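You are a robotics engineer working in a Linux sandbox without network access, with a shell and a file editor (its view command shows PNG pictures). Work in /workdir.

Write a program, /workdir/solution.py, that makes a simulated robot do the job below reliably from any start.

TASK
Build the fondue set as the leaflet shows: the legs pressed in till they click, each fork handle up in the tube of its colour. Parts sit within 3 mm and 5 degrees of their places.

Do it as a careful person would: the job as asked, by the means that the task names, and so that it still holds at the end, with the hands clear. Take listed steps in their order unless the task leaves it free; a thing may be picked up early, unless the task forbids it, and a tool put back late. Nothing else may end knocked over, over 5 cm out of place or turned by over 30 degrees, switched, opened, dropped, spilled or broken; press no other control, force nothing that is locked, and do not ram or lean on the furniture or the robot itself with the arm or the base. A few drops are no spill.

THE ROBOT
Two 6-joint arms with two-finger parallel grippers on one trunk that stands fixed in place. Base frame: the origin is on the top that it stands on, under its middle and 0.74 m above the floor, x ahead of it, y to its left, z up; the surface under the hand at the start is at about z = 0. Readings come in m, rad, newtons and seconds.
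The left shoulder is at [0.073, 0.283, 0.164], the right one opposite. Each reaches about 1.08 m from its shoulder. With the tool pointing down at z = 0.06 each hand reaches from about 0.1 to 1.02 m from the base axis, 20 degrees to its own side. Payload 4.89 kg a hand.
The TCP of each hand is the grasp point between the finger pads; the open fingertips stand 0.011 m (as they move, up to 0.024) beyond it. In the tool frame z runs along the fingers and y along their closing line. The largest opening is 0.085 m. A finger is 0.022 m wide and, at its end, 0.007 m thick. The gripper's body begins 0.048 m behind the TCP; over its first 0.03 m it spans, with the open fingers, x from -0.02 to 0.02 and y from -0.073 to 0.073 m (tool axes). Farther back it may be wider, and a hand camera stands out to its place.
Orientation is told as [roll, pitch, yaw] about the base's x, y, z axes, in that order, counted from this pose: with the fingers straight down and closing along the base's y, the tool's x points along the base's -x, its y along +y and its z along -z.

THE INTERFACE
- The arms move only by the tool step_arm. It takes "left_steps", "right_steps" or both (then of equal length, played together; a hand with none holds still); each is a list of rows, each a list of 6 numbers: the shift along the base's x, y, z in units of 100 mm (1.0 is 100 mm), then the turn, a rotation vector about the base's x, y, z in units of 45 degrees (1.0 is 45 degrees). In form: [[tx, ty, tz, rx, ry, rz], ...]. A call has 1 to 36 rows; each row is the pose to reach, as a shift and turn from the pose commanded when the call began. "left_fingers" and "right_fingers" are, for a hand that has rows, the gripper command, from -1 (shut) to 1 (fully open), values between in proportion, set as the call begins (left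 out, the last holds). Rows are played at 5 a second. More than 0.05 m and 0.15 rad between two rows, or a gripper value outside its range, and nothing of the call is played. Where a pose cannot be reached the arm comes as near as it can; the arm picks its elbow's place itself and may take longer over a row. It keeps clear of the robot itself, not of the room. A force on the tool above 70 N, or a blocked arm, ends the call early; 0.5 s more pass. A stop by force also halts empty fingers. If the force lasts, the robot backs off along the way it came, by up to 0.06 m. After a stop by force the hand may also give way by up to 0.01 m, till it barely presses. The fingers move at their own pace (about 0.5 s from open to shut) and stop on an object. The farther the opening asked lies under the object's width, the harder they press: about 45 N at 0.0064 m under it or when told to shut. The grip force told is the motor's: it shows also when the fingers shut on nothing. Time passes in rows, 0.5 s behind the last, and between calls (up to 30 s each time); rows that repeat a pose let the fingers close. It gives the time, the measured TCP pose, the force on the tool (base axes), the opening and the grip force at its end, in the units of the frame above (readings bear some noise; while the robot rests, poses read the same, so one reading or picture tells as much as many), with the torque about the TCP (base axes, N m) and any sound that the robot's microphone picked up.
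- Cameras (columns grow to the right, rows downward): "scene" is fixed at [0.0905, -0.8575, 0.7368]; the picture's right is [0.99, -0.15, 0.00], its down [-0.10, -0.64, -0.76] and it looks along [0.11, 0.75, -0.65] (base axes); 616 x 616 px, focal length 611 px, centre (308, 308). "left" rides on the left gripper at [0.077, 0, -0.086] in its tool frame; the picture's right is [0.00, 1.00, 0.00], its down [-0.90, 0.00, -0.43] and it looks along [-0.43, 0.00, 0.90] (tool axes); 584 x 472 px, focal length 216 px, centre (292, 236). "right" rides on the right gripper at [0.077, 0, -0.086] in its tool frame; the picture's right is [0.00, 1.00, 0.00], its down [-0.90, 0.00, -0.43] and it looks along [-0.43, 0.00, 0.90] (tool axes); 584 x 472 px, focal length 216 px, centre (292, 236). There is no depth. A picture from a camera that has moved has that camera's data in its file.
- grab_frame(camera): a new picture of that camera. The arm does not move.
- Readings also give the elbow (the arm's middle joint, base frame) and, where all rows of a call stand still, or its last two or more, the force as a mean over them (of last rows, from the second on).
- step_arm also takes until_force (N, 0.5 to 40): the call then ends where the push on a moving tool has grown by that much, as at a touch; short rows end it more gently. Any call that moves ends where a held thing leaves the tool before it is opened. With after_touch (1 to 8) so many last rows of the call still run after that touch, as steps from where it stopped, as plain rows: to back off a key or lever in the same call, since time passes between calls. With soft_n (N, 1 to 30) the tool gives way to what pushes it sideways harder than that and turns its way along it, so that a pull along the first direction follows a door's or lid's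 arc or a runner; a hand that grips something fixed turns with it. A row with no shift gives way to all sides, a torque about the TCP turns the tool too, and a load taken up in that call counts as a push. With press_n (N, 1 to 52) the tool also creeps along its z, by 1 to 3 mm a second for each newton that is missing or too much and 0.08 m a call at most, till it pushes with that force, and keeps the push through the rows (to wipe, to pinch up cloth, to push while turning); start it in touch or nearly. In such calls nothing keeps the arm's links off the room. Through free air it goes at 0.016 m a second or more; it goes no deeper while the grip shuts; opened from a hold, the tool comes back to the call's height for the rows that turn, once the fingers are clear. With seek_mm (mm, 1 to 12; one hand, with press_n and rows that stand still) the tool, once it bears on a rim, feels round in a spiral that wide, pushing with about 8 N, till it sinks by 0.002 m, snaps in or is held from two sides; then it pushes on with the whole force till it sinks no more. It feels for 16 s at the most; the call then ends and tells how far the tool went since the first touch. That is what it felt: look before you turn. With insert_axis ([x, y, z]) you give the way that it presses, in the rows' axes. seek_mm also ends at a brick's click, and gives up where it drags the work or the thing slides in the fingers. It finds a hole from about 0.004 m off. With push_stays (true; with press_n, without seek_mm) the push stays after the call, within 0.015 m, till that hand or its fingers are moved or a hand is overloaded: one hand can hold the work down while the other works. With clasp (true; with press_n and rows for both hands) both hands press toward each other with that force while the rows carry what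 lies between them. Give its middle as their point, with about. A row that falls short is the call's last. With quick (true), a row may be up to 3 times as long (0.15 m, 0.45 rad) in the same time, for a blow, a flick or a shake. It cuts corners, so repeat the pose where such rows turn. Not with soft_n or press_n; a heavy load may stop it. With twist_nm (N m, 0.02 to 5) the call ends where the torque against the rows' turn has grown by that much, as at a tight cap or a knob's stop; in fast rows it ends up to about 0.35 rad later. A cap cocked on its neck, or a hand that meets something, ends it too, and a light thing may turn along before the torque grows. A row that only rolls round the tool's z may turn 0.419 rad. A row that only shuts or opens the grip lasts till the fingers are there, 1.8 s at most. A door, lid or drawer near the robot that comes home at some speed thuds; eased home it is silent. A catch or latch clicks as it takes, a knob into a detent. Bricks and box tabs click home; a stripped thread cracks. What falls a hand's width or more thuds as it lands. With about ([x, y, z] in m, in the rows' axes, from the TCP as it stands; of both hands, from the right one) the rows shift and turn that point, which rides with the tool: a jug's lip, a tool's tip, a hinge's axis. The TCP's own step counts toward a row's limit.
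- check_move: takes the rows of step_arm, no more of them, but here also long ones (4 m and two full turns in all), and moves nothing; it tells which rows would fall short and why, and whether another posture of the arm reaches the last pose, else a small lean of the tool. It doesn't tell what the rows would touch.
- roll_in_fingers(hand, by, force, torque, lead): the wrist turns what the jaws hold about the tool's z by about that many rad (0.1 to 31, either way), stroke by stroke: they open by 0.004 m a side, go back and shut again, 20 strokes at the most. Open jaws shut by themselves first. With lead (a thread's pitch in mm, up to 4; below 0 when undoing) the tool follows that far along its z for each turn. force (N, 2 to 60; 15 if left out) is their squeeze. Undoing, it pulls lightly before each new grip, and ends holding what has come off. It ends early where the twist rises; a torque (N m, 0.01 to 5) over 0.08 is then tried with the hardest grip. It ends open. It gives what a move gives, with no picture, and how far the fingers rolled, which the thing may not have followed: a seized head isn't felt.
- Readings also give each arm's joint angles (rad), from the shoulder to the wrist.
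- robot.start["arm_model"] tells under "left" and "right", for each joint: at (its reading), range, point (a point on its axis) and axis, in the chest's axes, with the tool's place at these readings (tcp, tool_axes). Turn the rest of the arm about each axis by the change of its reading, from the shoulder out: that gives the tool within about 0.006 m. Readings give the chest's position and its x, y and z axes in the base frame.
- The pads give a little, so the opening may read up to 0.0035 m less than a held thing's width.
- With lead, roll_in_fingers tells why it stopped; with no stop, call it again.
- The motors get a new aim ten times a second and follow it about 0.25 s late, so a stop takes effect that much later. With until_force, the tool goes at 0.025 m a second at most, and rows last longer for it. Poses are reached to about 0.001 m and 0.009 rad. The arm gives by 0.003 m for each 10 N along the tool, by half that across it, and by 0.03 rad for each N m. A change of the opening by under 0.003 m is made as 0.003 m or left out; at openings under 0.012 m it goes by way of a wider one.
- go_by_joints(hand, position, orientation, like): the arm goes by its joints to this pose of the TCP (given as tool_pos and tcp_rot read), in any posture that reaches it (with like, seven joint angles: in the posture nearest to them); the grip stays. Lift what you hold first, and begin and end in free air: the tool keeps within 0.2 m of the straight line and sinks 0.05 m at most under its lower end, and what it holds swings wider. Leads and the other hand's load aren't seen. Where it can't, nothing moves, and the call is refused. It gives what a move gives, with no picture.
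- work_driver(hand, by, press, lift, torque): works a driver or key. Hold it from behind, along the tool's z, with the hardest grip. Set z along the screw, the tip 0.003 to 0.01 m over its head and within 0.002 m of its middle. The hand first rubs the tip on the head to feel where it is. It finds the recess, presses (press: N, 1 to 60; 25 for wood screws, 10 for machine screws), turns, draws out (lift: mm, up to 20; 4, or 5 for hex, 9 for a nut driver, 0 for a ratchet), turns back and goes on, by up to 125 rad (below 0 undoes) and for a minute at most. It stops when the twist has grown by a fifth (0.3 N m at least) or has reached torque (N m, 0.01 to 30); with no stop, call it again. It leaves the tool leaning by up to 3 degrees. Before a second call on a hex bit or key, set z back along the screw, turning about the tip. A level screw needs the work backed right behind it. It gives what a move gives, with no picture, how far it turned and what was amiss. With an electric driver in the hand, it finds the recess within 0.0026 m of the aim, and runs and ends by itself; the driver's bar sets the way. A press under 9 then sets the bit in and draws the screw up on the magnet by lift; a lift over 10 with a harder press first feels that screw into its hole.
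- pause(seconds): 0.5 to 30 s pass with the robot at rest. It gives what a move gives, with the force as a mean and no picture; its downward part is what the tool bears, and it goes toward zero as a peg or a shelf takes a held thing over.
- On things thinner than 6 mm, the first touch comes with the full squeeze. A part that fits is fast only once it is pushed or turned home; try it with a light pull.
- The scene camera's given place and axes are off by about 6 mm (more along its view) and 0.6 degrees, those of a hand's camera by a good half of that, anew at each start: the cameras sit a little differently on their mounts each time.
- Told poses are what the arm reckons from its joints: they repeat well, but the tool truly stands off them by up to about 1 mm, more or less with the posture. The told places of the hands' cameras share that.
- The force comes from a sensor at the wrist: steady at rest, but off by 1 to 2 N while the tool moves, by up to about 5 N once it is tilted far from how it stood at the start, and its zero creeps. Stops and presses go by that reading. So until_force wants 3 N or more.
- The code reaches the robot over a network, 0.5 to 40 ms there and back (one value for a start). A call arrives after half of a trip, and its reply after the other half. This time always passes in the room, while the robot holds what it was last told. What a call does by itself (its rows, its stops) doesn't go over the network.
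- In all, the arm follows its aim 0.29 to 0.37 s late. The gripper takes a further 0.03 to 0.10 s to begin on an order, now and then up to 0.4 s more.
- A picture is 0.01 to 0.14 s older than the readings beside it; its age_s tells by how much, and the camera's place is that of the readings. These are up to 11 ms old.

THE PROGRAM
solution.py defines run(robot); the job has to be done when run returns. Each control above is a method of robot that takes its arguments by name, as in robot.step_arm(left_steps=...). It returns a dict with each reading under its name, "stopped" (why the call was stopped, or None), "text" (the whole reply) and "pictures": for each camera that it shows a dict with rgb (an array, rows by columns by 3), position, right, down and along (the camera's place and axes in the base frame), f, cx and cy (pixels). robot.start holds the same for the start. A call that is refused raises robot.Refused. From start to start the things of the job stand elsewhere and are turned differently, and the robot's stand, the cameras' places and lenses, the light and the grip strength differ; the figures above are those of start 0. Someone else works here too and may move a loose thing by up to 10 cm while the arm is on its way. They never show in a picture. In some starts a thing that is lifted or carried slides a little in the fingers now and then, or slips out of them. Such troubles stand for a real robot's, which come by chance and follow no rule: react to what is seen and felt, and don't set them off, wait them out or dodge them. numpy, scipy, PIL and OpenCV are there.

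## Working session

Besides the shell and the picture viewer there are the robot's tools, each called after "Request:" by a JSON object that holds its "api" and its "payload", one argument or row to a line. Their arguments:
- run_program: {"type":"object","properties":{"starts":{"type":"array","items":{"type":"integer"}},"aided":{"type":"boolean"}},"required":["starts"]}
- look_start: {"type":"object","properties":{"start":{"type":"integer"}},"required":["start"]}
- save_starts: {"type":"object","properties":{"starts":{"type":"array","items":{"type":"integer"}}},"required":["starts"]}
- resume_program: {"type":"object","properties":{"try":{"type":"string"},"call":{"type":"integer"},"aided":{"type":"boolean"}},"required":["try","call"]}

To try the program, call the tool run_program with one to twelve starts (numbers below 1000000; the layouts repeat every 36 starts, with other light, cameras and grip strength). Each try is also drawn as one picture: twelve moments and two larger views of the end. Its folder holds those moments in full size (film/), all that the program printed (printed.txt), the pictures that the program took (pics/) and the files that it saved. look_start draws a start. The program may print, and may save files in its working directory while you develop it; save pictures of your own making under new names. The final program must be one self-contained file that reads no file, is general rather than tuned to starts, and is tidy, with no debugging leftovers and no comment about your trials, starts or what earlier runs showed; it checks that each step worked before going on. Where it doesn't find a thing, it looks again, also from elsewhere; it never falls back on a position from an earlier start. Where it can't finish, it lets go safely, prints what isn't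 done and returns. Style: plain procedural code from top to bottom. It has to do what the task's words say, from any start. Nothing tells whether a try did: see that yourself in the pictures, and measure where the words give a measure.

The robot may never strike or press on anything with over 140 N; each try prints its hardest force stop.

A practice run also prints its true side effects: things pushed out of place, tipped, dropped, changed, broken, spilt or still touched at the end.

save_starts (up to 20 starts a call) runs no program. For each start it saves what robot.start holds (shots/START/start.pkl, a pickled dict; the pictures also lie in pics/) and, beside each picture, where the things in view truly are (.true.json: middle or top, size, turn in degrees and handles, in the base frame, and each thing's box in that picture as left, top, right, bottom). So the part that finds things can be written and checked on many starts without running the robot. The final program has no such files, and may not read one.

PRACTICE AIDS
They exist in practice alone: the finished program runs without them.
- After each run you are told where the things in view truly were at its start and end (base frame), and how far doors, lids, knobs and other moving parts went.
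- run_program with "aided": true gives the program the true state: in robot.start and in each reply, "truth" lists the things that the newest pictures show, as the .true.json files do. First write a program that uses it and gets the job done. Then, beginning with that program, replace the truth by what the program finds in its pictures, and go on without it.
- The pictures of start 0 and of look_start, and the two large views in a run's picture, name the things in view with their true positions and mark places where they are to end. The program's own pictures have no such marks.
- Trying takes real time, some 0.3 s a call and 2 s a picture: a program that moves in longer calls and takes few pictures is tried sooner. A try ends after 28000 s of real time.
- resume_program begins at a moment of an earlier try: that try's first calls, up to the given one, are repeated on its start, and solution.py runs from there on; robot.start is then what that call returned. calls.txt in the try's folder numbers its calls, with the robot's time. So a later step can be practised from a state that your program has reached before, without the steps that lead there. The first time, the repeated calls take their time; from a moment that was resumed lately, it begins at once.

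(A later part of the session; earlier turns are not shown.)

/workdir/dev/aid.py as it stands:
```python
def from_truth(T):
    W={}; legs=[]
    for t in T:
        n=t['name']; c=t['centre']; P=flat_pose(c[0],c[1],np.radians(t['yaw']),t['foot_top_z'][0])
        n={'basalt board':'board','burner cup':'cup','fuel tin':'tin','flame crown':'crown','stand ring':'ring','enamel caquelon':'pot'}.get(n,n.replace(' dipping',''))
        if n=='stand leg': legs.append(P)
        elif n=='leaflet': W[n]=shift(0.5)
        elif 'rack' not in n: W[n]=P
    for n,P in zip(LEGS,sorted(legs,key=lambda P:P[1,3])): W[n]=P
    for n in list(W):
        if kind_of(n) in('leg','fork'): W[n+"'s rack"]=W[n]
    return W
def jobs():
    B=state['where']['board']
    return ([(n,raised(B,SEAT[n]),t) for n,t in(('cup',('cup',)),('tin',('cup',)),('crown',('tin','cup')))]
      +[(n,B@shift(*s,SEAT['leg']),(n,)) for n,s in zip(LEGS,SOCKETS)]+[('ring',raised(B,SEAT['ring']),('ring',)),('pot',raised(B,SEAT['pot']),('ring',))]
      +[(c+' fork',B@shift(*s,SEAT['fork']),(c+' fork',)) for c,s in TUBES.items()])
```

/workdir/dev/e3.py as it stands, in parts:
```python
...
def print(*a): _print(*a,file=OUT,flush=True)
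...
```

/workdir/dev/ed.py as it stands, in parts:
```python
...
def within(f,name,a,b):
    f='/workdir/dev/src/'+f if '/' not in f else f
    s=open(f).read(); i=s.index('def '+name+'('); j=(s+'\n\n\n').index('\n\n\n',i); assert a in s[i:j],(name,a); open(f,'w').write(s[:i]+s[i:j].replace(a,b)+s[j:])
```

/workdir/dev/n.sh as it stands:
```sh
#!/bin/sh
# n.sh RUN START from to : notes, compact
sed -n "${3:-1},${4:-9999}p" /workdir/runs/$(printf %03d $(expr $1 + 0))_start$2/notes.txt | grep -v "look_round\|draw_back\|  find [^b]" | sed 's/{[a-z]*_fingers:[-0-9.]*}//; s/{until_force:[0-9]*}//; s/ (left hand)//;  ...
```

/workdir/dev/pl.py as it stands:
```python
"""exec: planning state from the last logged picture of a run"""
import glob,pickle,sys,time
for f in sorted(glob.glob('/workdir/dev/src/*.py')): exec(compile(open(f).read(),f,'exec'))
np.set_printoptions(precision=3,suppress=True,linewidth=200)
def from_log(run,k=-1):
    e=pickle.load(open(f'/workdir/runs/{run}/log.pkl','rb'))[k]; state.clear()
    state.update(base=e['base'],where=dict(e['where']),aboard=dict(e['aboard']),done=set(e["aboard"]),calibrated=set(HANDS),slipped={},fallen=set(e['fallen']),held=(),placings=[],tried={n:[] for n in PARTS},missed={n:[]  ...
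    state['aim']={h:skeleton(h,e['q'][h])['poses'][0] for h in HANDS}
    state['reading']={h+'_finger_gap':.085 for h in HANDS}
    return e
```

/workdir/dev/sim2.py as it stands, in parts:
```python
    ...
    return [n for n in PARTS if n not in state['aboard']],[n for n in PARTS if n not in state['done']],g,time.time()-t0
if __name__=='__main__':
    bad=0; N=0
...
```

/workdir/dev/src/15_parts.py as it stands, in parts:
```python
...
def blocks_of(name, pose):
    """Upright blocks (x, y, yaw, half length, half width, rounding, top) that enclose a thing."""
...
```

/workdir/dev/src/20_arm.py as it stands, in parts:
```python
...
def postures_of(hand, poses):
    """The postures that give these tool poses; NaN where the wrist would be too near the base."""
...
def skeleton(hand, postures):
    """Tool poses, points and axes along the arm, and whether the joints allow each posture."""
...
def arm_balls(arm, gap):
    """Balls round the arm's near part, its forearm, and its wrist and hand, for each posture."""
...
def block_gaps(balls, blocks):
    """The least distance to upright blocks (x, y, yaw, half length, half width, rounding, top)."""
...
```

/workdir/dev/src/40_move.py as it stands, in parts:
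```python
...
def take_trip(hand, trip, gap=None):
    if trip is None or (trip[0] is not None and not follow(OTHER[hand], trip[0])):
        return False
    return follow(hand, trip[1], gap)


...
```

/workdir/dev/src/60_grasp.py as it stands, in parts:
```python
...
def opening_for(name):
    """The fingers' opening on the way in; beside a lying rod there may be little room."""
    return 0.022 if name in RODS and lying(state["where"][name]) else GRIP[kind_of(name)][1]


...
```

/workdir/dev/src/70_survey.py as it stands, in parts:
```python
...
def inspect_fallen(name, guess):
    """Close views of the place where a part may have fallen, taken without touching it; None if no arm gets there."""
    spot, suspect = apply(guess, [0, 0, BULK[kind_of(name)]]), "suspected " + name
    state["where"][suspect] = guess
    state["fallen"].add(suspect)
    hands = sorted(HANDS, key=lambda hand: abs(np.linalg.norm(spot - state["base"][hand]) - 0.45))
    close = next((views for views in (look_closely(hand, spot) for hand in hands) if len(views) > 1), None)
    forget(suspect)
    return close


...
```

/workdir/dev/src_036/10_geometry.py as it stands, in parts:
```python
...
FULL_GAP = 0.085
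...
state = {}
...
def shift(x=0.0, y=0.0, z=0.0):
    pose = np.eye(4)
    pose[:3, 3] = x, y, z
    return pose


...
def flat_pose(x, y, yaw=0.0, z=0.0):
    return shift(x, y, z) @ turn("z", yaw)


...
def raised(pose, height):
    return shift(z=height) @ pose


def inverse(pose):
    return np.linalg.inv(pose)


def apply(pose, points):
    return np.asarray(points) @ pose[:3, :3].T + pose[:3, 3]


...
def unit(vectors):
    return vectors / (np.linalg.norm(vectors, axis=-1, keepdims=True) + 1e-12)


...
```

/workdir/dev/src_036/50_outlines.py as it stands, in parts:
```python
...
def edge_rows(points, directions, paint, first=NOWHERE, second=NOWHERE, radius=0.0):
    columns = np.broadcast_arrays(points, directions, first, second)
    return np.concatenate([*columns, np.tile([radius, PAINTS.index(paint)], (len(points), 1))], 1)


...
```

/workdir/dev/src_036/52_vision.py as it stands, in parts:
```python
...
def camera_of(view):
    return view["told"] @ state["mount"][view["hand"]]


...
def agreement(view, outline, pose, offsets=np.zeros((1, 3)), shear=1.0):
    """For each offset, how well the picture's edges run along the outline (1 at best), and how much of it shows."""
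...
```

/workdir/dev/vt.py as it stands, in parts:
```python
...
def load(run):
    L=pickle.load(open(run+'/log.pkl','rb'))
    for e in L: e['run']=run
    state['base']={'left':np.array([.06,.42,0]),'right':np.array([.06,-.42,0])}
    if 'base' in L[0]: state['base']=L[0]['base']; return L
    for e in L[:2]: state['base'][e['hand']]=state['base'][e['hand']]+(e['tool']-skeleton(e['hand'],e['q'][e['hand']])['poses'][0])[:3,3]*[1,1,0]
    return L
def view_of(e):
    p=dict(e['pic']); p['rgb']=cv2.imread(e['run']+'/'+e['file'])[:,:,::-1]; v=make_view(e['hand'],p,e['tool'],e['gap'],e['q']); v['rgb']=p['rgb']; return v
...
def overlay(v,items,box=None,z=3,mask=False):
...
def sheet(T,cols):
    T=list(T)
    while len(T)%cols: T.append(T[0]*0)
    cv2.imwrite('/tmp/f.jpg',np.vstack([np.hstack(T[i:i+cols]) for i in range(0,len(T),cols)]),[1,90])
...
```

Request:
{"api": "run_program", "payload": {
  "starts": [1,3,2,4,6,8],
  "aided": true
}}

```text
start 1: the program ran to its end; ended at 1100 s after 454 calls; force stops 0; side effects: none; picture: runs/037_start1/film.png
truly, at the start (base frame, m): basalt board middle [0.124, -0.192, 0.036], turned 93.0 degrees; burner cup middle [0.374, -0.135, 0.012], turned 63.0 degrees; flame crown middle [0.463, -0.28, 0.009], turned -154.0 degrees; stand ring middle [0.372, 0.087, 0.005], turned -75.0 degrees; enamel caquelon middle [0.392, -0.52, 0.035], turned -2.0 degrees; green dipping fork middle [0.149, 0.292, 0.101], turned -100.0 degrees; blue dipping fork middle [0.204, 0.283, 0.101], turned -100.0 degrees; yellow dipping fork middle [0.258, 0.274, 0.101], turned -100.0 degrees; red dipping fork middle [0.31, 0.264, 0.101], turned -100.0 degrees; stand leg middle [0.208, 0.183, 0.057], turned 81.0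 degrees; stand leg middle [0.199, 0.129, 0.057], turned 81.0 degrees; stand leg middle [0.19, 0.074, 0.057], turned 81.0 degrees; leaflet middle [0.629, -0.135, 0.133], turned -92.0 degrees; leg rack middle [0.199, 0.129, 0.016], turned -99.0 degrees; fork rack middle [0.231, 0.278, 0.016], turned -10.0 degrees
truly, at the end (base frame, m): basalt board middle [0.124, -0.192, 0.036], turned 93.0 degrees; burner cup middle [0.374, -0.135, 0.012], turned 63.0 degrees; fuel tin middle [0.234, -0.463, 0.016], turned -81.0 degrees; flame crown middle [0.463, -0.28, 0.009], turned -154.0 degrees; stand ring middle [0.124, -0.192, 0.109], turned -147.0 degrees; enamel caquelon middle [0.126, -0.192, 0.137], turned -84.0 degrees; green dipping fork middle [0.057, -0.301, 0.109], turned -136.0 degrees; blue dipping fork middle [0.19, -0.087, 0.109], turned -38.0 degrees; yellow dipping fork middle [0.044, -0.094, 0.109], turned 111.0 degrees; red dipping fork middle [0.201, -0.293, 0.109], turned 121.0 degrees; stand leg middle [0.058, -0.195, 0.065], turned 53.0 degrees; leg rack middle [0.198, 0.128, 0.016], turned -99.0 degrees; fork rack middle [0.232, 0.278, 0.016], turned -10.0 degrees
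Not done; these parts are not in place: blue fork, yellow fork

start 3: the program ran to its end; ended at 879 s after 392 calls; force stops 0; side effects: none; picture: runs/037_start3/film.png
truly, at the start (base frame, m): basalt board middle [0.365, -0.033, 0.036], turned -9.0 degrees; burner cup middle [0.114, -0.275, 0.012], turned -7.0 degrees; fuel tin middle [0.405, -0.2, 0.016], turned -130.0 degrees; flame crown middle [0.211, -0.439, 0.009], turned -133.0 degrees; stand ring middle [0.321, 0.207, 0.005], turned -83.0 degrees; enamel caquelon middle [0.414, -0.358, 0.035], turned 78.0 degrees; green dipping fork middle [0.275, 0.452, 0.101], turned -121.0 degrees; blue dipping fork middle [0.322, 0.424, 0.101], turned -121.0 degrees; yellow dipping fork middle [0.369, 0.396, 0.101], turned -121.0 degrees; red dipping fork middle [0.417, 0.368, 0.101], turned -121.0 degrees; stand leg middle [0.156, 0.213, 0.057], turned 80.0 degrees; stand leg middle [0.146, 0.159, 0.057], turned 80.0 degrees; leaflet middle [0.627, -0.056, 0.133], turned -91.0 degrees; fork rack middle [0.346, 0.41, 0.016], turned -31.0 degrees; leg rack middle [0.156, 0.213, 0.016], turned -100.0 degrees
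truly, at the end (base frame, m): basalt board middle [0.365, -0.033, 0.036], turned -9.0 degrees; burner cup middle [0.114, -0.275, 0.012], turned -7.0 degrees; fuel tin middle [0.405, -0.2, 0.016], turned -130.0 degrees; flame crown middle [0.211, -0.439, 0.009], turned -133.0 degrees; stand ring middle [0.365, -0.032, 0.109], turned -129.0 degrees; enamel caquelon middle [0.365, -0.032, 0.137], turned 171.0 degrees; green dipping fork middle [0.275, 0.051, 0.109], turned -95.0 degrees; blue dipping fork middle [0.457, -0.12, 0.109], turned 162.0 degrees; yellow dipping fork middle [0.524, 0.126, 0.007], turned 180.0 degrees; red dipping fork middle [0.254, -0.089, 0.109], turned 173.0 degrees; stand leg middle [0.375, 0.032, 0.065], turned 44.0 degrees; stand leg middle [0.416, -0.075, 0.065], turned 42.0 degrees; stand leg middle [0.303, -0.056, 0.065], turned 71.0 degrees; leg rack middle [0.156, 0.213, 0.016], turned -100.0 degrees
Not done; these parts are not in place: red fork, green fork, yellow fork

start 2: the program ran to its end; ended at 1092 s after 416 calls; force stops 0; side effects: none; picture: runs/037_start2/film.png
truly, at the start (base frame, m): basalt board middle [0.284, 0.196, 0.036], turned -175.0 degrees; burner cup middle [0.152, -0.18, 0.012], turned -61.0 degrees; fuel tin middle [0.169, 0.018, 0.016], turned -135.0 degrees; flame crown middle [0.122, -0.297, 0.009], turned -148.0 degrees; stand ring middle [0.436, 0.419, 0.005], turned -100.0 degrees; enamel caquelon middle [0.373, -0.111, 0.035], turned -17.0 degrees; green dipping fork middle [0.334, 0.614, 0.101], turned -103.0 degrees; blue dipping fork middle [0.387, 0.601, 0.101], turned -103.0 degrees; yellow dipping fork middle [0.441, 0.588, 0.101], turned -103.0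 degrees; red dipping fork middle [0.495, 0.576, 0.101], turned -103.0 degrees; stand leg middle [0.219, 0.505, 0.057], turned 98.0 degrees; stand leg middle [0.227, 0.45, 0.057], turned 98.0 degrees; stand leg middle [0.235, 0.396, 0.057], turned 98.0 degrees; fork rack middle [0.414, 0.595, 0.016], turned -13.0 degrees; leaflet middle [0.633, 0.04, 0.133], turned -96.0 degrees; leg rack middle [0.227, 0.45, 0.016], turned -82.0 degrees
truly, at the end (base frame, m): basalt board middle [0.283, 0.197, 0.036], turned -176.0 degrees; burner cup middle [0.152, -0.18, 0.012], turned -61.0 degrees; fuel tin middle [0.169, 0.018, 0.016], turned -135.0 degrees; flame crown middle [0.122, -0.297, 0.009], turned -148.0 degrees; stand ring middle [0.282, 0.197, 0.109], turned -175.0 degrees; enamel caquelon middle [0.283, 0.196, 0.137], turned 4.0 degrees; green dipping fork middle [0.389, 0.136, 0.109], turned -168.0 degrees; blue dipping fork middle [0.174, 0.257, 0.109], turned 88.0 degrees; yellow dipping fork middle [0.188, 0.117, 0.109], turned 64.0 degrees; red dipping fork middle [0.382, 0.276, 0.109], turned 76.0 degrees; stand leg middle [0.223, 0.225, 0.065], turned 76.0 degrees; stand leg middle [0.337, 0.234, 0.065], turned 73.0 degrees
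Not done; these parts are not in place: green fork, blue fork, yellow fork

start 4: the program ran to its end; ended at 1131 s after 413 calls; force stops 0; side effects: none; picture: runs/037_start4/film.png
truly, at the start (base frame, m): basalt board middle [0.345, 0.065, 0.036], turned -92.0 degrees; burner cup middle [0.057, -0.181, 0.012], turned 34.0 degrees; fuel tin middle [0.13, 0.026, 0.016], turned -143.0 degrees; flame crown middle [0.114, -0.281, 0.009], turned -173.0 degrees; stand ring middle [0.329, 0.353, 0.005], turned -52.0 degrees; enamel caquelon middle [0.362, -0.194, 0.035], turned 75.0 degrees; green dipping fork middle [0.282, 0.517, 0.101], turned -94.0 degrees; blue dipping fork middle [0.337, 0.513, 0.101], turned -94.0 degrees; yellow dipping fork middle [0.391, 0.51, 0.101], turned -94.0 degrees; red dipping fork middle [0.446, 0.506, 0.101], turned -94.0 degrees; stand leg middle [0.163, 0.259, 0.057], turned 92.0 degrees; stand leg middle [0.165, 0.204, 0.057], turned 92.0 degrees; stand leg middle [0.167, 0.149, 0.057], turned 92.0 degrees; leaflet middle [0.648, 0.165, 0.133], turned -87.0 degrees; leg rack middle [0.165, 0.204, 0.016], turned -88.0 degrees; fork rack middle [0.364, 0.511, 0.016], turned -4.0 degrees
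truly, at the end (base frame, m): basalt board middle [0.362, 0.076, 0.036], turned -101.0 degrees; burner cup middle [0.057, -0.181, 0.012], turned 34.0 degrees; fuel tin middle [0.13, 0.026, 0.016], turned -143.0 degrees; flame crown middle [0.114, -0.281, 0.009], turned -173.0 degrees; stand ring middle [0.361, 0.075, 0.109], turned 19.0 degrees; enamel caquelon middle [0.361, 0.075, 0.137], turned 79.0 degrees; green dipping fork middle [0.451, 0.163, 0.109], turned 169.0 degrees; blue dipping fork middle [0.271, -0.01, 0.109], turned 160.0 degrees; yellow dipping fork middle [0.509, 0.097, 0.007], turned -177.0 degrees; red dipping fork middle [0.31, 0.196, 0.109], turned 144.0 degrees; stand leg middle [0.319, 0.026, 0.065], turned 50.0 degrees; stand leg middle [0.34, 0.138, 0.065], turned 66.0 degrees; stand leg middle [0.427, 0.064, 0.065], turned 66.0 degrees; leg rack middle [0.164, 0.205, 0.016], turned -88.0 degrees
Not done; these parts are not in place: red fork, green fork, blue fork, yellow fork

start 6: the program ran to its end; ended at 1057 s after 442 calls; force stops 0; side effects: none; picture: runs/037_start6/film.png
truly, at the start (base frame, m): basalt board middle [0.236, 0.027, 0.036], turned 101.0 degrees; burner cup middle [0.452, -0.064, 0.012], turned -113.0 degrees; fuel tin middle [0.363, -0.389, 0.016], turned 174.0 degrees; flame crown middle [0.253, -0.4, 0.009], turned -9.0 degrees; stand ring middle [0.437, 0.276, 0.005], turned -165.0 degrees; enamel caquelon middle [0.394, -0.234, 0.035], turned -180.0 degrees; green dipping fork middle [0.327, 0.478, 0.101], turned -106.0 degrees; blue dipping fork middle [0.38, 0.462, 0.101], turned -106.0 degrees; yellow dipping fork middle [0.433, 0.447, 0.101], turned -106.0 degrees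; red dipping fork middle [0.486, 0.431, 0.101], turned -106.0 degrees; stand leg middle [0.214, 0.348, 0.057], turned 85.0 degrees; stand leg middle [0.209, 0.294, 0.057], turned 85.0 degrees; stand leg middle [0.204, 0.239, 0.057], turned 85.0 degrees; fork rack middle [0.406, 0.455, 0.016], turned -16.0 degrees; leaflet middle [0.656, 0.068, 0.133], turned -92.0 degrees
truly, at the end (base frame, m): basalt board middle [0.182, 0.06, 0.036], turned 101.0 degrees; burner cup middle [0.452, -0.064, 0.012], turned -113.0 degrees; fuel tin middle [0.363, -0.389, 0.016], turned 174.0 degrees; flame crown middle [0.253, -0.4, 0.009], turned -9.0 degrees; stand ring middle [0.182, 0.06, 0.109], turned 101.0 degrees; enamel caquelon middle [0.183, 0.06, 0.137], turned -80.0 degrees; green dipping fork middle [0.129, -0.053, 0.109], turned -118.0 degrees; blue dipping fork middle [0.233, 0.18, 0.109], turned 21.0 degrees; yellow dipping fork middle [0.092, 0.149, 0.109], turned 73.0 degrees; red dipping fork middle [0.268, -0.028, 0.109], turned 11.0 degrees; stand leg middle [0.117, 0.047, 0.065], turned 96.0 degrees; stand leg middle [0.225, 0.009, 0.065], turned 80.0 degrees
Not done; these parts are not in place: red fork, green fork, blue fork

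start 8: the program ran to its end; ended at 1433 s after 496 calls; force stops 0; side effects: none; picture: runs/037_start8/film.png
truly, at the start (base frame, m): basalt board middle [0.349, 0.103, 0.036], turned 180.0 degrees; burner cup middle [0.131, -0.031, 0.012], turned 106.0 degrees; fuel tin middle [0.315, -0.276, 0.016], turned -79.0 degrees; flame crown middle [0.056, -0.271, 0.009], turned -39.0 degrees; stand ring middle [0.342, 0.331, 0.005], turned -75.0 degrees; enamel caquelon middle [0.39, -0.108, 0.035], turned 156.0 degrees; green dipping fork middle [0.335, 0.485, 0.101], turned -82.0 degrees; blue dipping fork middle [0.39, 0.493, 0.101], turned -82.0 degrees; yellow dipping fork middle [0.444, 0.5, 0.101], turned -82.0 degrees; red dipping fork middle [0.499, 0.507, 0.101], turned -82.0 degrees; stand leg middle [0.142, 0.22, 0.057], turned 116.0 degrees; stand leg middle [0.166, 0.17, 0.057], turned 116.0 degrees; leaflet middle [0.644, 0.089, 0.133], turned -86.0 degrees
truly, at the end (base frame, m): basalt board middle [0.349, 0.103, 0.036], turned 180.0 degrees; burner cup middle [0.131, -0.031, 0.012], turned 106.0 degrees; fuel tin middle [0.315, -0.276, 0.016], turned -79.0 degrees; flame crown middle [0.056, -0.271, 0.009], turned -39.0 degrees; stand ring middle [0.349, 0.103, 0.109], turned -60.0 degrees; enamel caquelon middle [0.349, 0.103, 0.137], turned 179.0 degrees; green dipping fork middle [0.454, 0.03, 0.109], turned -86.0 degrees; blue dipping fork middle [0.242, 0.179, 0.109], turned -172.0 degrees; yellow dipping fork middle [0.452, 0.164, 0.028], turned -84.0 degrees; red dipping fork middle [0.455, 0.179, 0.109], turned 154.0 degrees; stand leg middle [0.292, 0.136, 0.065], turned 94.0 degrees; stand leg middle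 [0.407, 0.136, 0.065], turned 85.0 degrees; stand leg middle [0.349, 0.037, 0.065], turned 100.0 degrees; leg rack middle [0.142, 0.22, 0.016], turned -64.0 degrees; leaflet middle [0.644, 0.089, 0.133], turned -86.0 degrees
Not done; these parts are not in place: red fork, blue fork, yellow fork
```

```bash
cd /workdir
python3 dev/s.py 37 | cut -c1-800
```

```text
1 n=454 t=1100.0 cpu 134.7 S@1 r|thi:r|fir:l|sec:l|rin:l|pot:l24 FAIL@169|pot:l|blu:l12 thud DROPc@216 FAIL@203 S@223 r i0.82|blu:l62 seek@269 seek@282 seek@295 FAIL@249 S@308 r err4.8,0.4@331|yel:l12 thud DROPc@373 thud FAIL@359 S@380 r i0.77|yel:l46|red:l12 DROPc@451 FAIL@437|red:l|gre:l24 thud DROPc@492 FAIL@479 S@499 r i0.73|gre:l46 SLIP@533 FAIL@522 S@538 r i0.73 
    FINAL cup 256.4/0 cro 350.2/0 rin 0.0/0 caq 2.0/0/y3 gre 0.7/0 blu 3.6/2 yel 4.0/3 red 0.4/0 tin 292.5/0 Not done; these parts are not in place: blue fork, yellow fork
2 n=416 t=1091.8 cpu 160.6 S@1 r|fir:r12 seek@57|sec:r|thi:l12 seek@128|rin:l|pot:l|gre:l DROPc@212 FAIL@198|red:l thud DROPc@251 thud FAIL@238 S@258 r i0.75 stopover|red:l90 FAIL@284 S@301 r i0.22 i0.21|red:r62 noboard@351|yel:l thud DROPc@387 thud FAIL@374 S@394 r i0.72 stopover|yel:l90 FAIL@419 S@437 r i0.24|yel:r62|blu:l12 DROPc@504 FAIL@490|blu:r 
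    FINAL cup 399.1/0 tin 212.2/0 cro 519.6/0 rin 1.0/0 caq 1.0/0/y0 gre 5.1/4 blu 4.6/2 yel 4.8/3 red 0.7/0 Not done; these parts are not in place: green fork, blue fork, yellow fork
3 n=392 t=878.9 cpu 166.8 S@1 r|fir:r|thi:r|sec:l|rin:l|pot:r|yel:l thud DROPc@210 FAIL@197 S@217 r i0.76 nostop|blu:l DROPc@257 FAIL@244 nostop nostop|gre:l12 thud DROPc@299 FAIL@286 nostop|gre:l none@310 none@312 FAIL@308 S@315 r i0.73 nostop stopover|gre:l90 FAIL@341 S@358 r nostop|gre:l54 SLIP@390 FAIL@379 S@395 r i0.73 nostop|gre:l46 nostop|red:l DROPc@463 FAIL@450 nostop nostop S@490 r nostop S@507 r nostop 
    FINAL cup 348.7/0 tin 171.7/0 cro 434.2/0 rin 1.0/0 caq 1.0/0/y0 gre 4.3/3 blu 0.7/0 yel 113.2/90 red 4.2/3 Not done; these parts are not in place: red fork, green fork, yellow fork
4 n=413 t=1131.4 cpu 214.8 S@1 r|fir:r|thi:r|sec:r|rin:l none@145 FAIL@141 S@150 r|pot:r|yel:l thud DROPc@243 FAIL@230 S@250 r i0.73 nostop|gre:l thud DROPc@289 FAIL@276 nostop nostop|blu:l DROPc@331 FAIL@317 nostop nostop|red:l thud DROPc@372 thud FAIL@359 S@379 r i0.80 nostop STOP@403 nostop STOP@409 nostop STOP@413 nostop STOP@418 nostop STOP@422 nostop STOP@427 nostop STOP@431 nostop STOP@436 nostop|red:l38 STOP@444 none@445 FAIL@441 S@450 r i0.83 nostop|red:l54 nostop S@503 r i0.80 nostop S@525 r nostop 
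    FINAL cup 398.8/0 tin 237.3/0 cro 434.7/0 rin 1.4/0 caq 1.4/0/y0 gre 2.9/1 blu 3.3/3 yel 168.2/90 red 3.5/3 Not done; these parts are not in place: red fork, green fork, blue fork, yellow fork
6 n=442 t=1056.6 cpu 144.2 S@1 r CALFAIL S@33 r|sec:r|fir:r|thi:r|rin:l|pot:r|red:l DROPc@244 thud FAIL@231 S@251 r i0.77|red:l54 err-0.5,-2.6@301|gre:l thud DROPc@318 FAIL@305 S@325 r i0.73|gre:r46|blu:l thud DROPc@392 thud FAIL@379 S@399 r i0.75 stopover|blu:l90 FAIL@423 S@440 r|blu:r54|yel:l thud DROPc@503 FAIL@490 S@510 r i0.63|yel:r46 
    FINAL cup 297.1/0 tin 484.1/0 cro 465.4/0 rin 0.0/0 caq 1.0/0/y-1 gre 4.5/3 blu 3.2/3 yel 0.8/0 red 4.9/4 Not done; these parts are not in place: red fork, green fork, blue fork
8 n=496 t=1433.1 cpu 264.8 S@1 r|fir:r slid14@51|sec:r|thi:r|rin:r|pot:r|gre:r24 thud DROPc@206 thud FAIL@193 S@213 r i0.72 nostop|red:l SLIP@257 thud DROPc@259 FAIL@246 nostop none@270 none@272 FAIL@268 S@275 r i0.70 nostop stopover|red:l90 FAIL@303 S@321 r nostop|red:r62 nostop|yel:l thud DROPc@393 thud FAIL@380 S@400 r i0.78 stopover|gre:r90 FAIL@426 S@443 r|gre:r54 nostop|blu:l thud DROPc@506 FAIL@493 S@513 r i0.83 nostop|blu:l54 nostop S@568 r i0.19 i0.21 r i0.78 nostop S@617 r nostop 
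    FINAL cup 255.9/0 tin 380.5/0 cro 475.1/0 rin 0.0/0 caq 0.0/0/y-1 gre 1.0/0 blu 4.5/3 yel 246.9/104 red 4.1/3 Not done; these parts are not in place: red fork, blue fork, yellow fork
```

```bash
cd /workdir && W=190 sh dev/n.sh 37 4 396 450; cat > /tmp/t1.py <<'E'
import sys
exec(open('/workdir/dev/vt.py').read())
L=load('/workdir/runs/'+sys.argv[1])
last=None
for i,e in enumerate(L):
    for t in e['truth']:
        if t['name']==sys.argv[2]:
            s=(np.round(t['centre'],3).tolist(),round(t['yaw']),t['tilt'])
            if s!=last: print(i,e['call'],e['tag'],s); last=s
E
OPENBLAS_NUM_THREADS=1 python3 /tmp/t1.py 037_start4 "basalt board"
```

```text
inspected red fork [0.8009 <411.7 358.8 8.6 y111.5 l90.3>] ERR 0.9 0.4 1.1 tilt 90
<<< survey  -> None  (21.1s)
choose_stopover [yellow fork] -> [None None]  (4.1s)
#301 attempt:1830 l t=632.2 p=[0.4524 0.2031 0.2404] F=[1.7 1.7 -0.4] g=0.0852 {until_force:12 left_fingers:1} 
#302 attempt:1830 l t=636.8 p=[0.4677 0.1768 0.2167] F=[2.0 2.0 -0.9] g=0.0852 {until_force:12 left_fingers:1} ['stopped in row 14
choose_stopover [yellow fork] -> [None None]  (3.6s)
#305 attempt:1830 l t=647.3 p=[0.2796 0.2859 0.5002] F=[0.7 -0.4 -0.7] g=0.0852  
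#306 attempt:1830 r t=667.9 p=[0.5401 -0.0075 0.3601] F=[0.3 0.3 -0.5] g=0.0848 {until_force:12 right_fingers:1} 
#307 attempt:1830 r t=682.6 p=[0.4653 0.185 0.2155] F=[0.2 1.8 1.5] g=0.0852 {until_force:12 right_fingers:1} ['stopped in row 10: the force on the tool change']
choose_stopover [yellow fork] -> [None None]  (3.9s)
#310 attempt:1830 l t=707.4 p=[0.4605 0.1906 0.1511] F=[-4.5 1.7 -4.3] g=0.0852 {until_force:12 left_fingers:1} ['stopped in row 15
choose_stopover [yellow fork] -> [None None]  (4.3s)
#313 attempt:1830 l t=719.0 p=[0.2811 0.2856 0.5012] F=[1.2 -0.2 -0.6] g=0.0852  
#314 attempt:1830 r t=741.1 p=[0.4685 0.1726 0.2145] F=[0.1 2.4 -0.9] g=0.0848 {until_force:12 right_fingers:1} ['stopped in row 14: the force on the tool change']
choose_stopover [yellow fork] -> [None None]  (3.8s)
#317 attempt:1830 l t=763.1 p=[0.4651 0.1848 0.2157] F=[-0.5 1.7 -0.8] g=0.0852 {until_force:12 left_fingers:1} ['stopped in row 13
choose_stopover [yellow fork] -> [None None]  (4.1s)
#320 attempt:1830 l t=774.0 p=[0.2801 0.2857 0.4997] F=[0.5 -0.4 -0.1] g=0.0852  
#321 attempt:1830 r t=798.5 p=[0.4608 0.1919 0.169] F=[-4.7 1.0 -3.2] g=0.0852 {until_force:12 right_fingers:1} ['stopped in row 16: the force on the tool change']
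choose_stopover [yellow fork] -> [None None]  (4.3s)
#324 attempt:1830 l t=824.7 p=[0.4654 0.174 0.1473] F=[1.3 2.5 -1.5] g=0.0852 {until_force:12 left_fingers:1} ['stopped in row 14
choose_stopover [yellow fork] -> [None None]  (4.2s)
#327 attempt:1830 l t=836.1 p=[0.2799 0.2854 0.501] F=[1.2 -0.6 -1.1] g=0.0852  
#328 attempt:1830 r t=860.1 p=[0.4678 0.1712 0.1651] F=[-4.2 0.4 -3.0] g=0.0852 {until_force:12 right_fingers:1} ['stopped in row 15: the force on the tool change']
choose_stopover [yellow fork] -> [None None]  (3.7s)
#331 attempt:1830 l t=886.9 p=[0.4631 0.191 0.096] F=[-0.5 2.8 0.5] g=0.0852 {until_force:12 left_fingers:1} 
>>> install [red fork left <-18.6 0.0 175.3 y180.0 l142.0> None]
locate red fork v92 score 0.88 <411.4 358.8 8.7 y111.4 l90.3> ERR 0.7 0.4 1.1 tilt 90
#333 grip:1616 l t=888.0 p=[0.4615 0.1886 0.0889] F=[-7.2 -2.8 9.5] g=0.0236  
#334 grip:1617 l t=889.0 p=[0.4614 0.1889 0.088] F=[-3.3 0.0 0.1] g=0.0236  ['stopped in row 3
locate red fork v93 None
#336 let_go:1575 l t=892.2 p=[0.4626 0.19 0.0887] F=[5.7 8.7 1.3] g=0.0411  
#337 rise:498 l t=893.9 p=[0.4628 0.1912 0.1581] F=[1.4 3.0 -1.3] g=0.0417  
grip [red fork left <-18.6 0.0 175.3 y180.0 l142.0> v92] -> None  
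<<< install  -> False  
>>> survey [[red fork green fork blue fork yellow fork]]
0 4 look_round:1442  ([0.345, 0.065, 0.036], -92, 0)
92 332 install:1772 red fork ([0.346, 0.066, 0.036], -93, 0)
93 335 grip:1620 red fork ([0.362, 0.076, 0.036], -101, 0)
```

```bash
cd /workdir && cat > /tmp/t7.py <<'E'
exec(open('/workdir/dev/vt.py').read())
T=[]
for r,n in (('037_start3','yellow fork'),('037_start4','yellow fork'),('037_start8','yellow fork'),('037_start4','red fork')):
    L=load('/workdir/runs/'+r)
    I=[i for i,e in enumerate(L) if 'suspected '+n in e['where']][:3]
    for i in I[::2]+[I[1]]:
        e=L[i]; im=cv2.imread(e['run']+'/'+e['file'])[:400]; cv2.putText(im,f'{r[4:]} {n} v{i}',(4,16),0,.6,(255,0,255),2); T.append(cv2.resize(im,None,fx=.72,fy=.72))
sheet(T,3)
E
OPENBLAS_NUM_THREADS=1 python3 /tmp/t7.py
```

```text
(no output)
```

View /tmp/f.jpg

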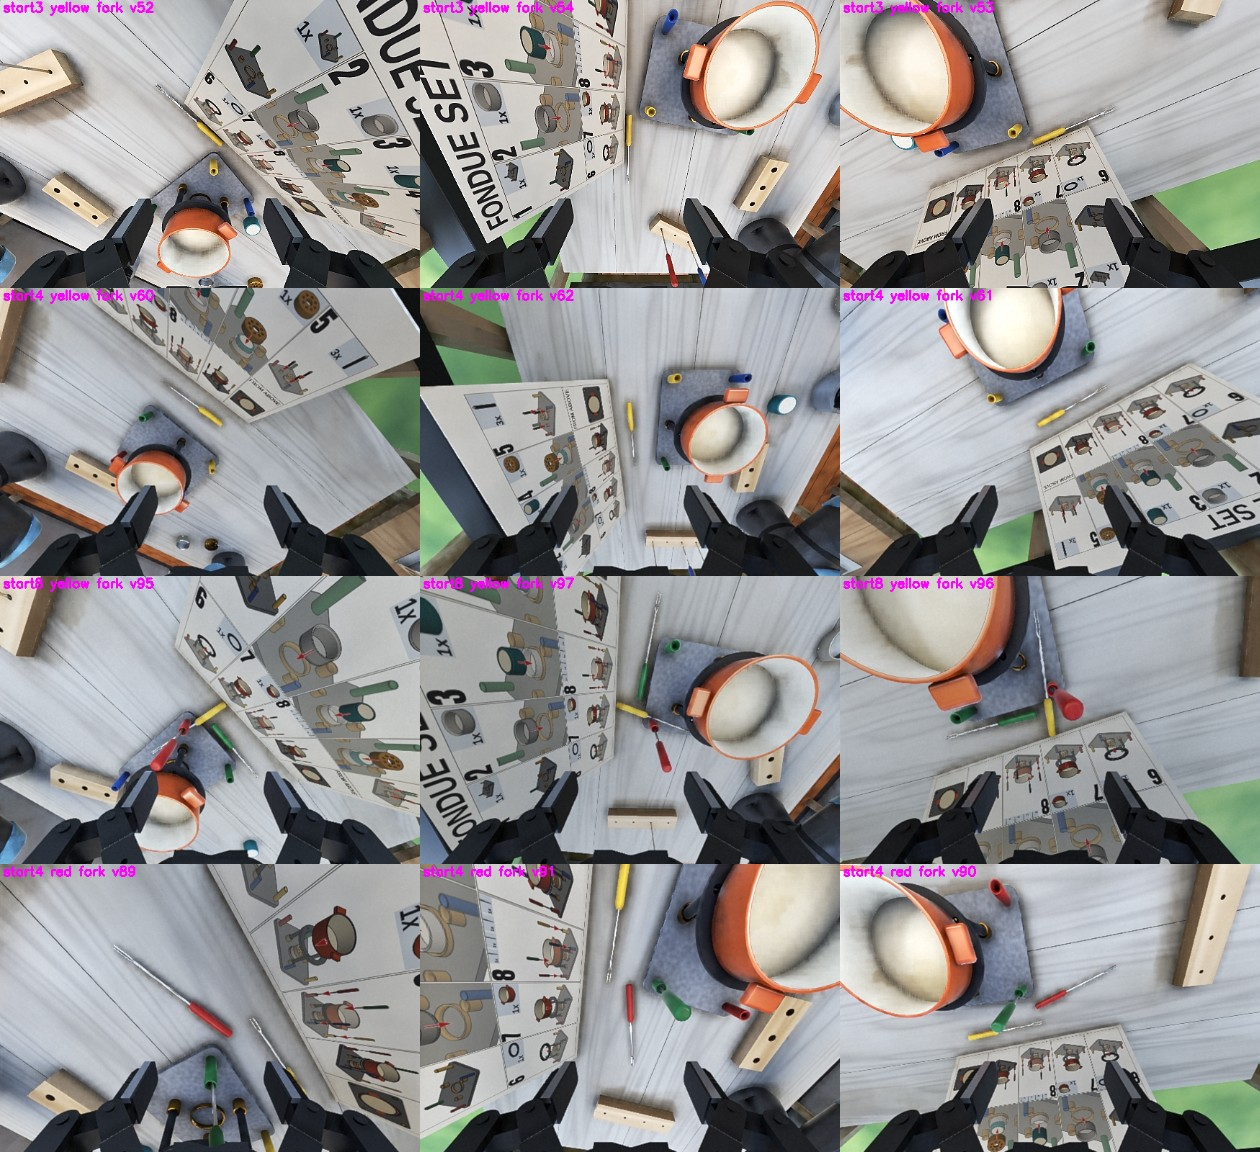

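```bash
cd /workdir && cat > /tmp/t8.py <<'E'
exec(open('/workdir/dev/pl.py').read())
e=from_log('037_start4',92)
print({k:v[:3,3].round(3).tolist() for k,v in state['where'].items() if 'rack' not in k}, state['fallen'])
print(e['tool'].round(3)); 
h='left'; P=postures_of(h,e['tool']); arm=skeleton(h,P); near,mid,far=arm_balls(arm,.085)
for n,p in state['where'].items():
    g=[block_gaps(b[None],blocks_of(n,p))[0] for b in far[0][:,None]]
    if min(g)<.04: print(n,round(float(min(g)),4),int(np.argmin(g)),far[0][int(np.argmin(g))])
print([(t['name'],t['centre'],t['yaw']) for t in e['truth']])
E
OPENBLAS_NUM_THREADS=1 python3 /tmp/t8.py | cut -c1-900
```

```text
{'board': [0.344, 0.063, 0.0], 'pot': [0.344, 0.063, 0.102], 'tin': [0.129, 0.029, 0.0], 'crown': [0.111, -0.279, 0.0], 'cup': [0.059, -0.18, 0.0], 'green fork': [0.421, 0.165, 0.016], 'blue fork': [0.268, -0.039, 0.016], 'first leg': [0.41, 0.06, 0.016], 'second leg': [0.314, 0.121, 0.016], 'third leg': [0.309, 0.007, 0.016], 'leaflet': [0.521, 0.0, 0.0], 'ring': [0.345, 0.062, 0.104], 'yellow fork': [0.505, 0.189, 0.007], 'red fork': [0.412, 0.359, 0.009]} {'red fork', 'yellow fork'}
[[-0.175  0.956 -0.234  0.463]
 [ 0.587  0.293  0.755  0.191]
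 [ 0.79  -0.006 -0.613  0.096]
 [ 0.     0.     0.     1.   ]]
board 0.0115 18 [0.419 0.178 0.087 0.005]
pot 0.0167 24 [0.428 0.126 0.137 0.021]
green fork -0.0113 22 [0.421 0.157 0.112 0.013]
leaflet 0.0153 30 [0.527 0.175 0.122 0.017]
ring 0.0157 24 [0.428 0.126 0.137 0.021]
[('basalt board', [0.346, 0.066, 0.036], -93.0), ('burner cup', [0.057, -0.181, 0.012], 34.0), ('fuel tin', [0.13, 0.026, 0.016], -143.0), ('flame crown', [0.114, -0.281, 0.009], -173.0), ('stand ring', [0.347, 0.065, 0.109], 27.0), ('enamel caquelon', [0.347, 0.065, 0.137], 87.0), ('green dipping fork', [0.428, 0.167, 0.109], 178.0), ('blue dipping fork', [0.272, -0.039, 0.109], 166.0), ('yellow dipping fork', [0.509, 0.097, 0.007], -177.0), ('red dipping fork', [0.438, 0.27, 0.007], -162.0), ('stand leg', [0.31, 0.01, 0.065], 57.0), ('stand leg', [0.316, 0.124, 0.065], 74.0), ('stand leg', [0.412, 0.062, 0.065], 73.0), ('leaflet', [0.648, 0.165, 0.133], -87.0), ('leg rack', [0.164, 0.205, 0.016], -88.0), ('fork rack', [0.363, 0.512, 0.016], -4.0)]
```

```bash
cd /workdir && cat > /tmp/p3.py <<'E'
exec(open('/workdir/dev/ed.py').read())
within('60_grasp.py','choose_grasp','[raised(pick, lift), pick], FULL_GAP, None)','[raised(pick, lift), pick], opening_for(name), None)')
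within('90_run.py','attempt','take_trip(hand, trip, FULL_GAP)','take_trip(hand, trip, opening_for(name))')
within('80_work.py','grip','GRIP[kind][4] - 0.01), gap=opening_for(name))','GRIP[kind][4] - 0.01))')
E
python3 /tmp/p3.py; cat > /tmp/t9.py <<'E'
exec(open('/workdir/dev/vt.py').read())
def leaf_true(L):
    t=[t for e in L for t in e['truth'] if t['name']=='leaflet'][0]
    return flat_pose(*t['centre'][:2],np.radians(t['yaw']+90))@shift(-.0965)
def card(x0,z0,x1,z1,w):
    c=[(x0,-w,z0),(x0,w,z0),(x1,w,z1),(x1,-w,z1)]
    return [edge_rows(np.linspace(a,b,26)[1:-1],unit(np.subtract(b,a)),'any') for a,b in zip(c,c[1:]+c[:1])]
if __name__=='__main__':
  T=[]
  for r,n in (('037_start3','yellow fork'),('037_start4','yellow fork'),('037_start8','yellow fork')):
    L=load('/workdir/runs/'+r); I=[i for i,e in enumerate(L) if 'suspected '+n in e['where']][:3]; P=leaf_true(L)
    for i in I[::2]:
        state['mount']=L[i]['mount']; v=view_of(L[i]); T.append(overlay(v,[(np.concatenate(card(0,.001,.134,.265,.21)).astype(np.float32),P)],z=1)[:400])
  sheet(T,2)
E
OPENBLAS_NUM_THREADS=1 python3 /tmp/t9.py
```

```text
(no output)
```

View /tmp/f.jpg

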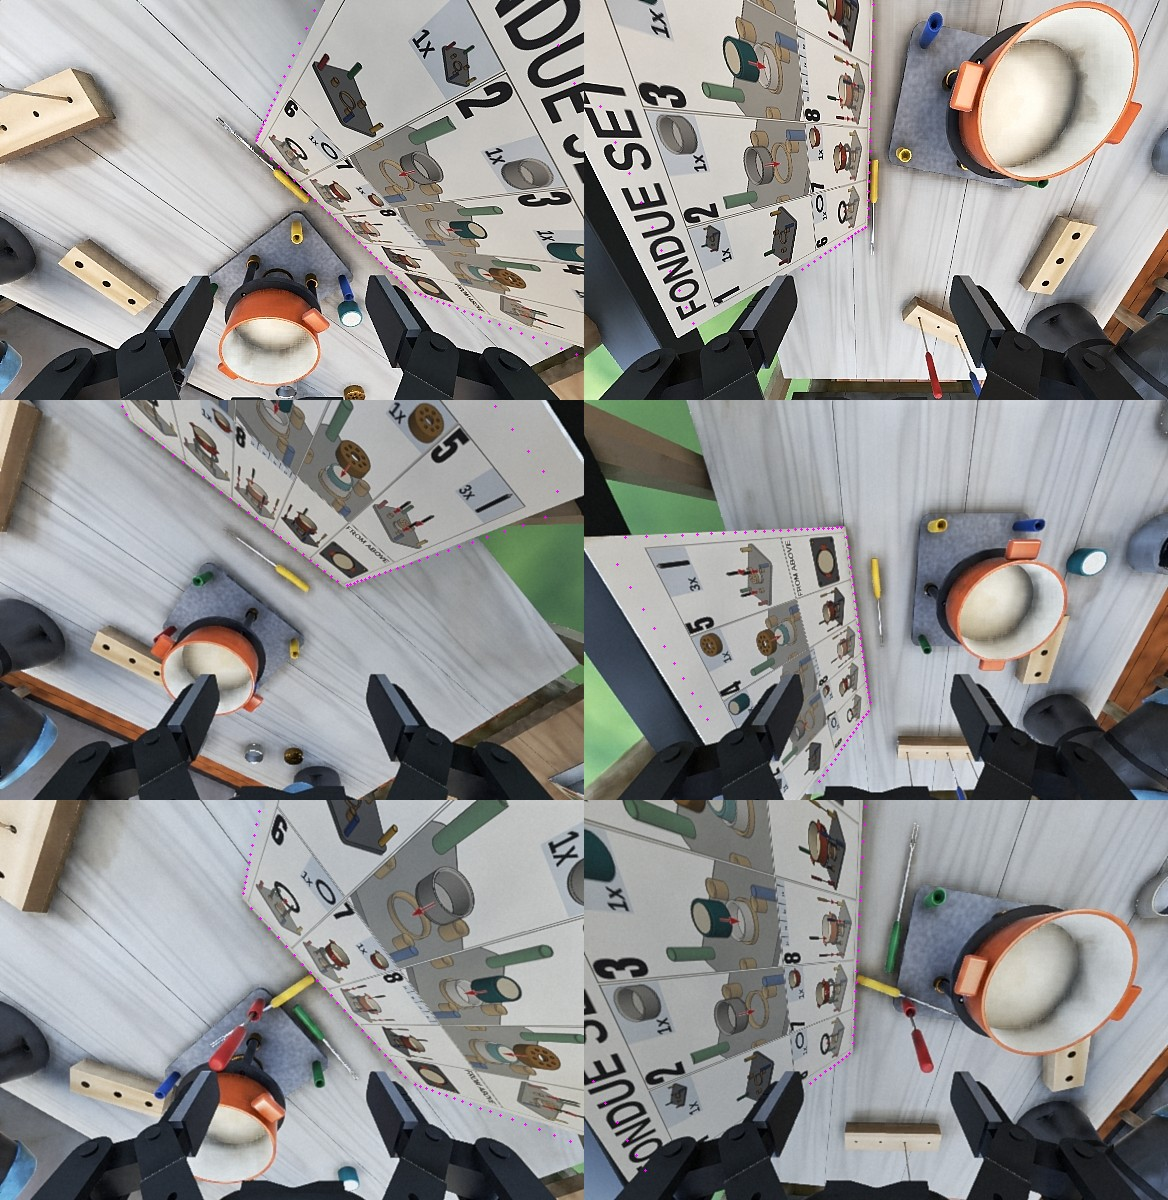

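```bash
cd /workdir && cat > /tmp/t10.py <<'E'
__name__='x'; exec(open('/tmp/t9.py').read())
runs=['037_start%d'%s for s in (1,2,3,4,6,8)]
items=[]
for r in runs:
    L=load('/workdir/runs/'+r); P=leaf_true(L); m=L[40]['mount']
    items+=[(view_of(e),P,m) for e in L[:12]]
for x1 in (.134,.15,.16,.165,.17,.175,.18,.19):
    out=[]
    for k in range(4):
        o=card(0,.001,x1,.265,.21)[k].astype(np.float32); A=[]
        for v,P,m in items:
            state['mount']=m; a,s=agreement(v,o,P)
            if s[0]>.4: A.append(a[0])
        out.append(np.mean(A))
    print(x1,np.array(out))
def rect(v,P,m,x1):
    state['mount']=m; n=np.hypot(x1,.265); H=int(n*1500); W=630
    Y,S=np.meshgrid(np.linspace(.21,-.21,W),np.linspace(1,0,H)); pts=np.stack([S*x1,Y,S*.265],-1).reshape(-1,3)
    c=apply(inverse(camera_of(v))@P,pts); px=(c[:,:2]/np.maximum(c[:,2:],1e-3)*v['focal']+v['centre']).astype(np.float32).reshape(H,W,2)
    im=cv2.remap(np.ascontiguousarray(v['rgb'][:,:,::-1]),px[...,0],px[...,1],cv2.INTER_CUBIC).astype(float)
    ok=cv2.remap((v['sight']>9).astype(np.float32),px[...,0],px[...,1],cv2.INTER_NEAREST)*(c[:,2]>.02).reshape(H,W)
    w=ok/np.linalg.norm(c,axis=1).reshape(H,W)**3
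    return im,w
import sys
X=float(sys.argv[1]); R=[rect(*it,X) for it in items]
def avg(R): return (sum(i*w[...,None] for i,w in R)/(sum(w for i,w in R)[...,None]+1e-9)).astype(np.uint8)
sheet([avg(R[:36]),avg(R[36:])],2)
E
OPENBLAS_NUM_THREADS=1 python3 /tmp/t10.py .17
```

```text
Traceback (most recent call last):
  File "/tmp/t10.py", line 6, in <module>
    items+=[(view_of(e),P,m) for e in L[:12]]
             ~~~~~~~^^^
  File "<string>", line 14, in view_of
  File "<string>", line 741, in make_view
  File "<string>", line 700, in masked
  File "<string>", line 750, in camera_of
KeyError: 'mount'
```

View /tmp/f.jpg

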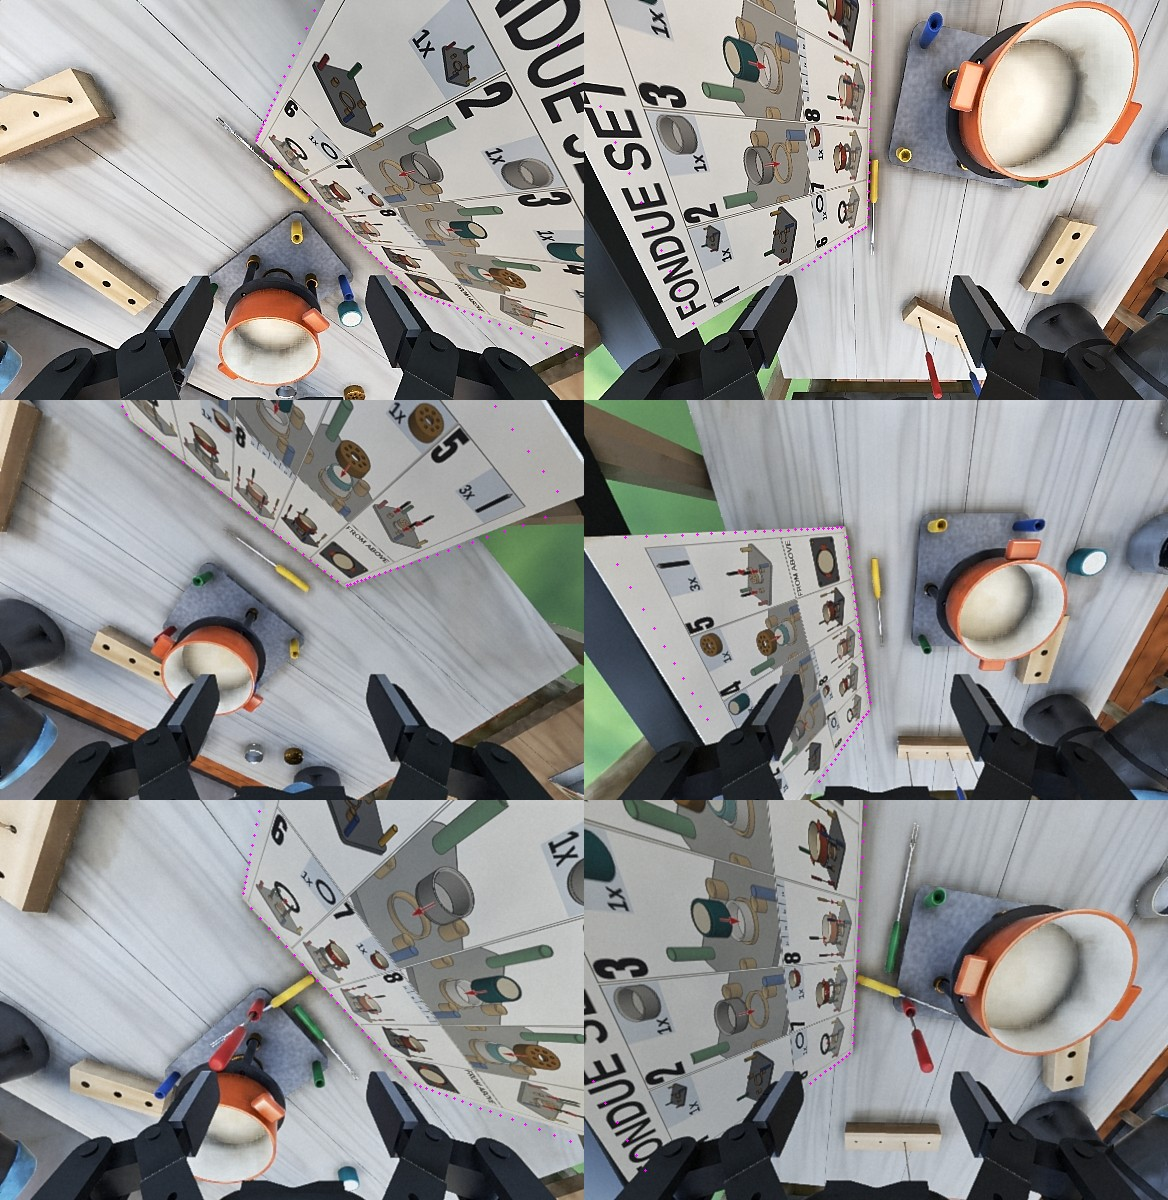

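```bash
cd /workdir && sed -i "s/m=L\[40\]\['mount'\]/m=state['mount']=L[40]['mount']/" /tmp/t10.py && OPENBLAS_NUM_THREADS=1 python3 /tmp/t10.py .17
```

```text
0.134 [0.41 0.38  nan 0.47]
0.15 [0.41 0.52  nan 0.53]
0.16 [0.41 0.44  nan 0.41]
0.165 [0.41 0.38  nan 0.38]
0.17 [0.41 0.34  nan 0.36]
0.175 [0.41 0.32  nan 0.31]
0.18 [0.41 0.3   nan 0.32]
0.19 [0.41 0.29  nan 0.32]
numpy/_core/fromnumeric.py:3860: RuntimeWarning: Mean of empty slice.
  return _methods._mean(a, axis=axis, dtype=dtype,
numpy/_core/_methods.py:144: RuntimeWarning: invalid value encountered in scalar divide
  ret = ret.dtype.type(ret / rcount)
```

```bash
cd /workdir && sed -i "s/for x1 in (.*):/for x1 in (.142,.146,.15,.154):/" /tmp/t10.py && OPENBLAS_NUM_THREADS=1 python3 /tmp/t10.py .148 2>/dev/null
```

```text
0.142 [0.41 0.45  nan 0.58]
0.146 [0.41 0.49  nan 0.58]
0.15 [0.41 0.52  nan 0.53]
0.154 [0.41 0.5   nan 0.48]
```

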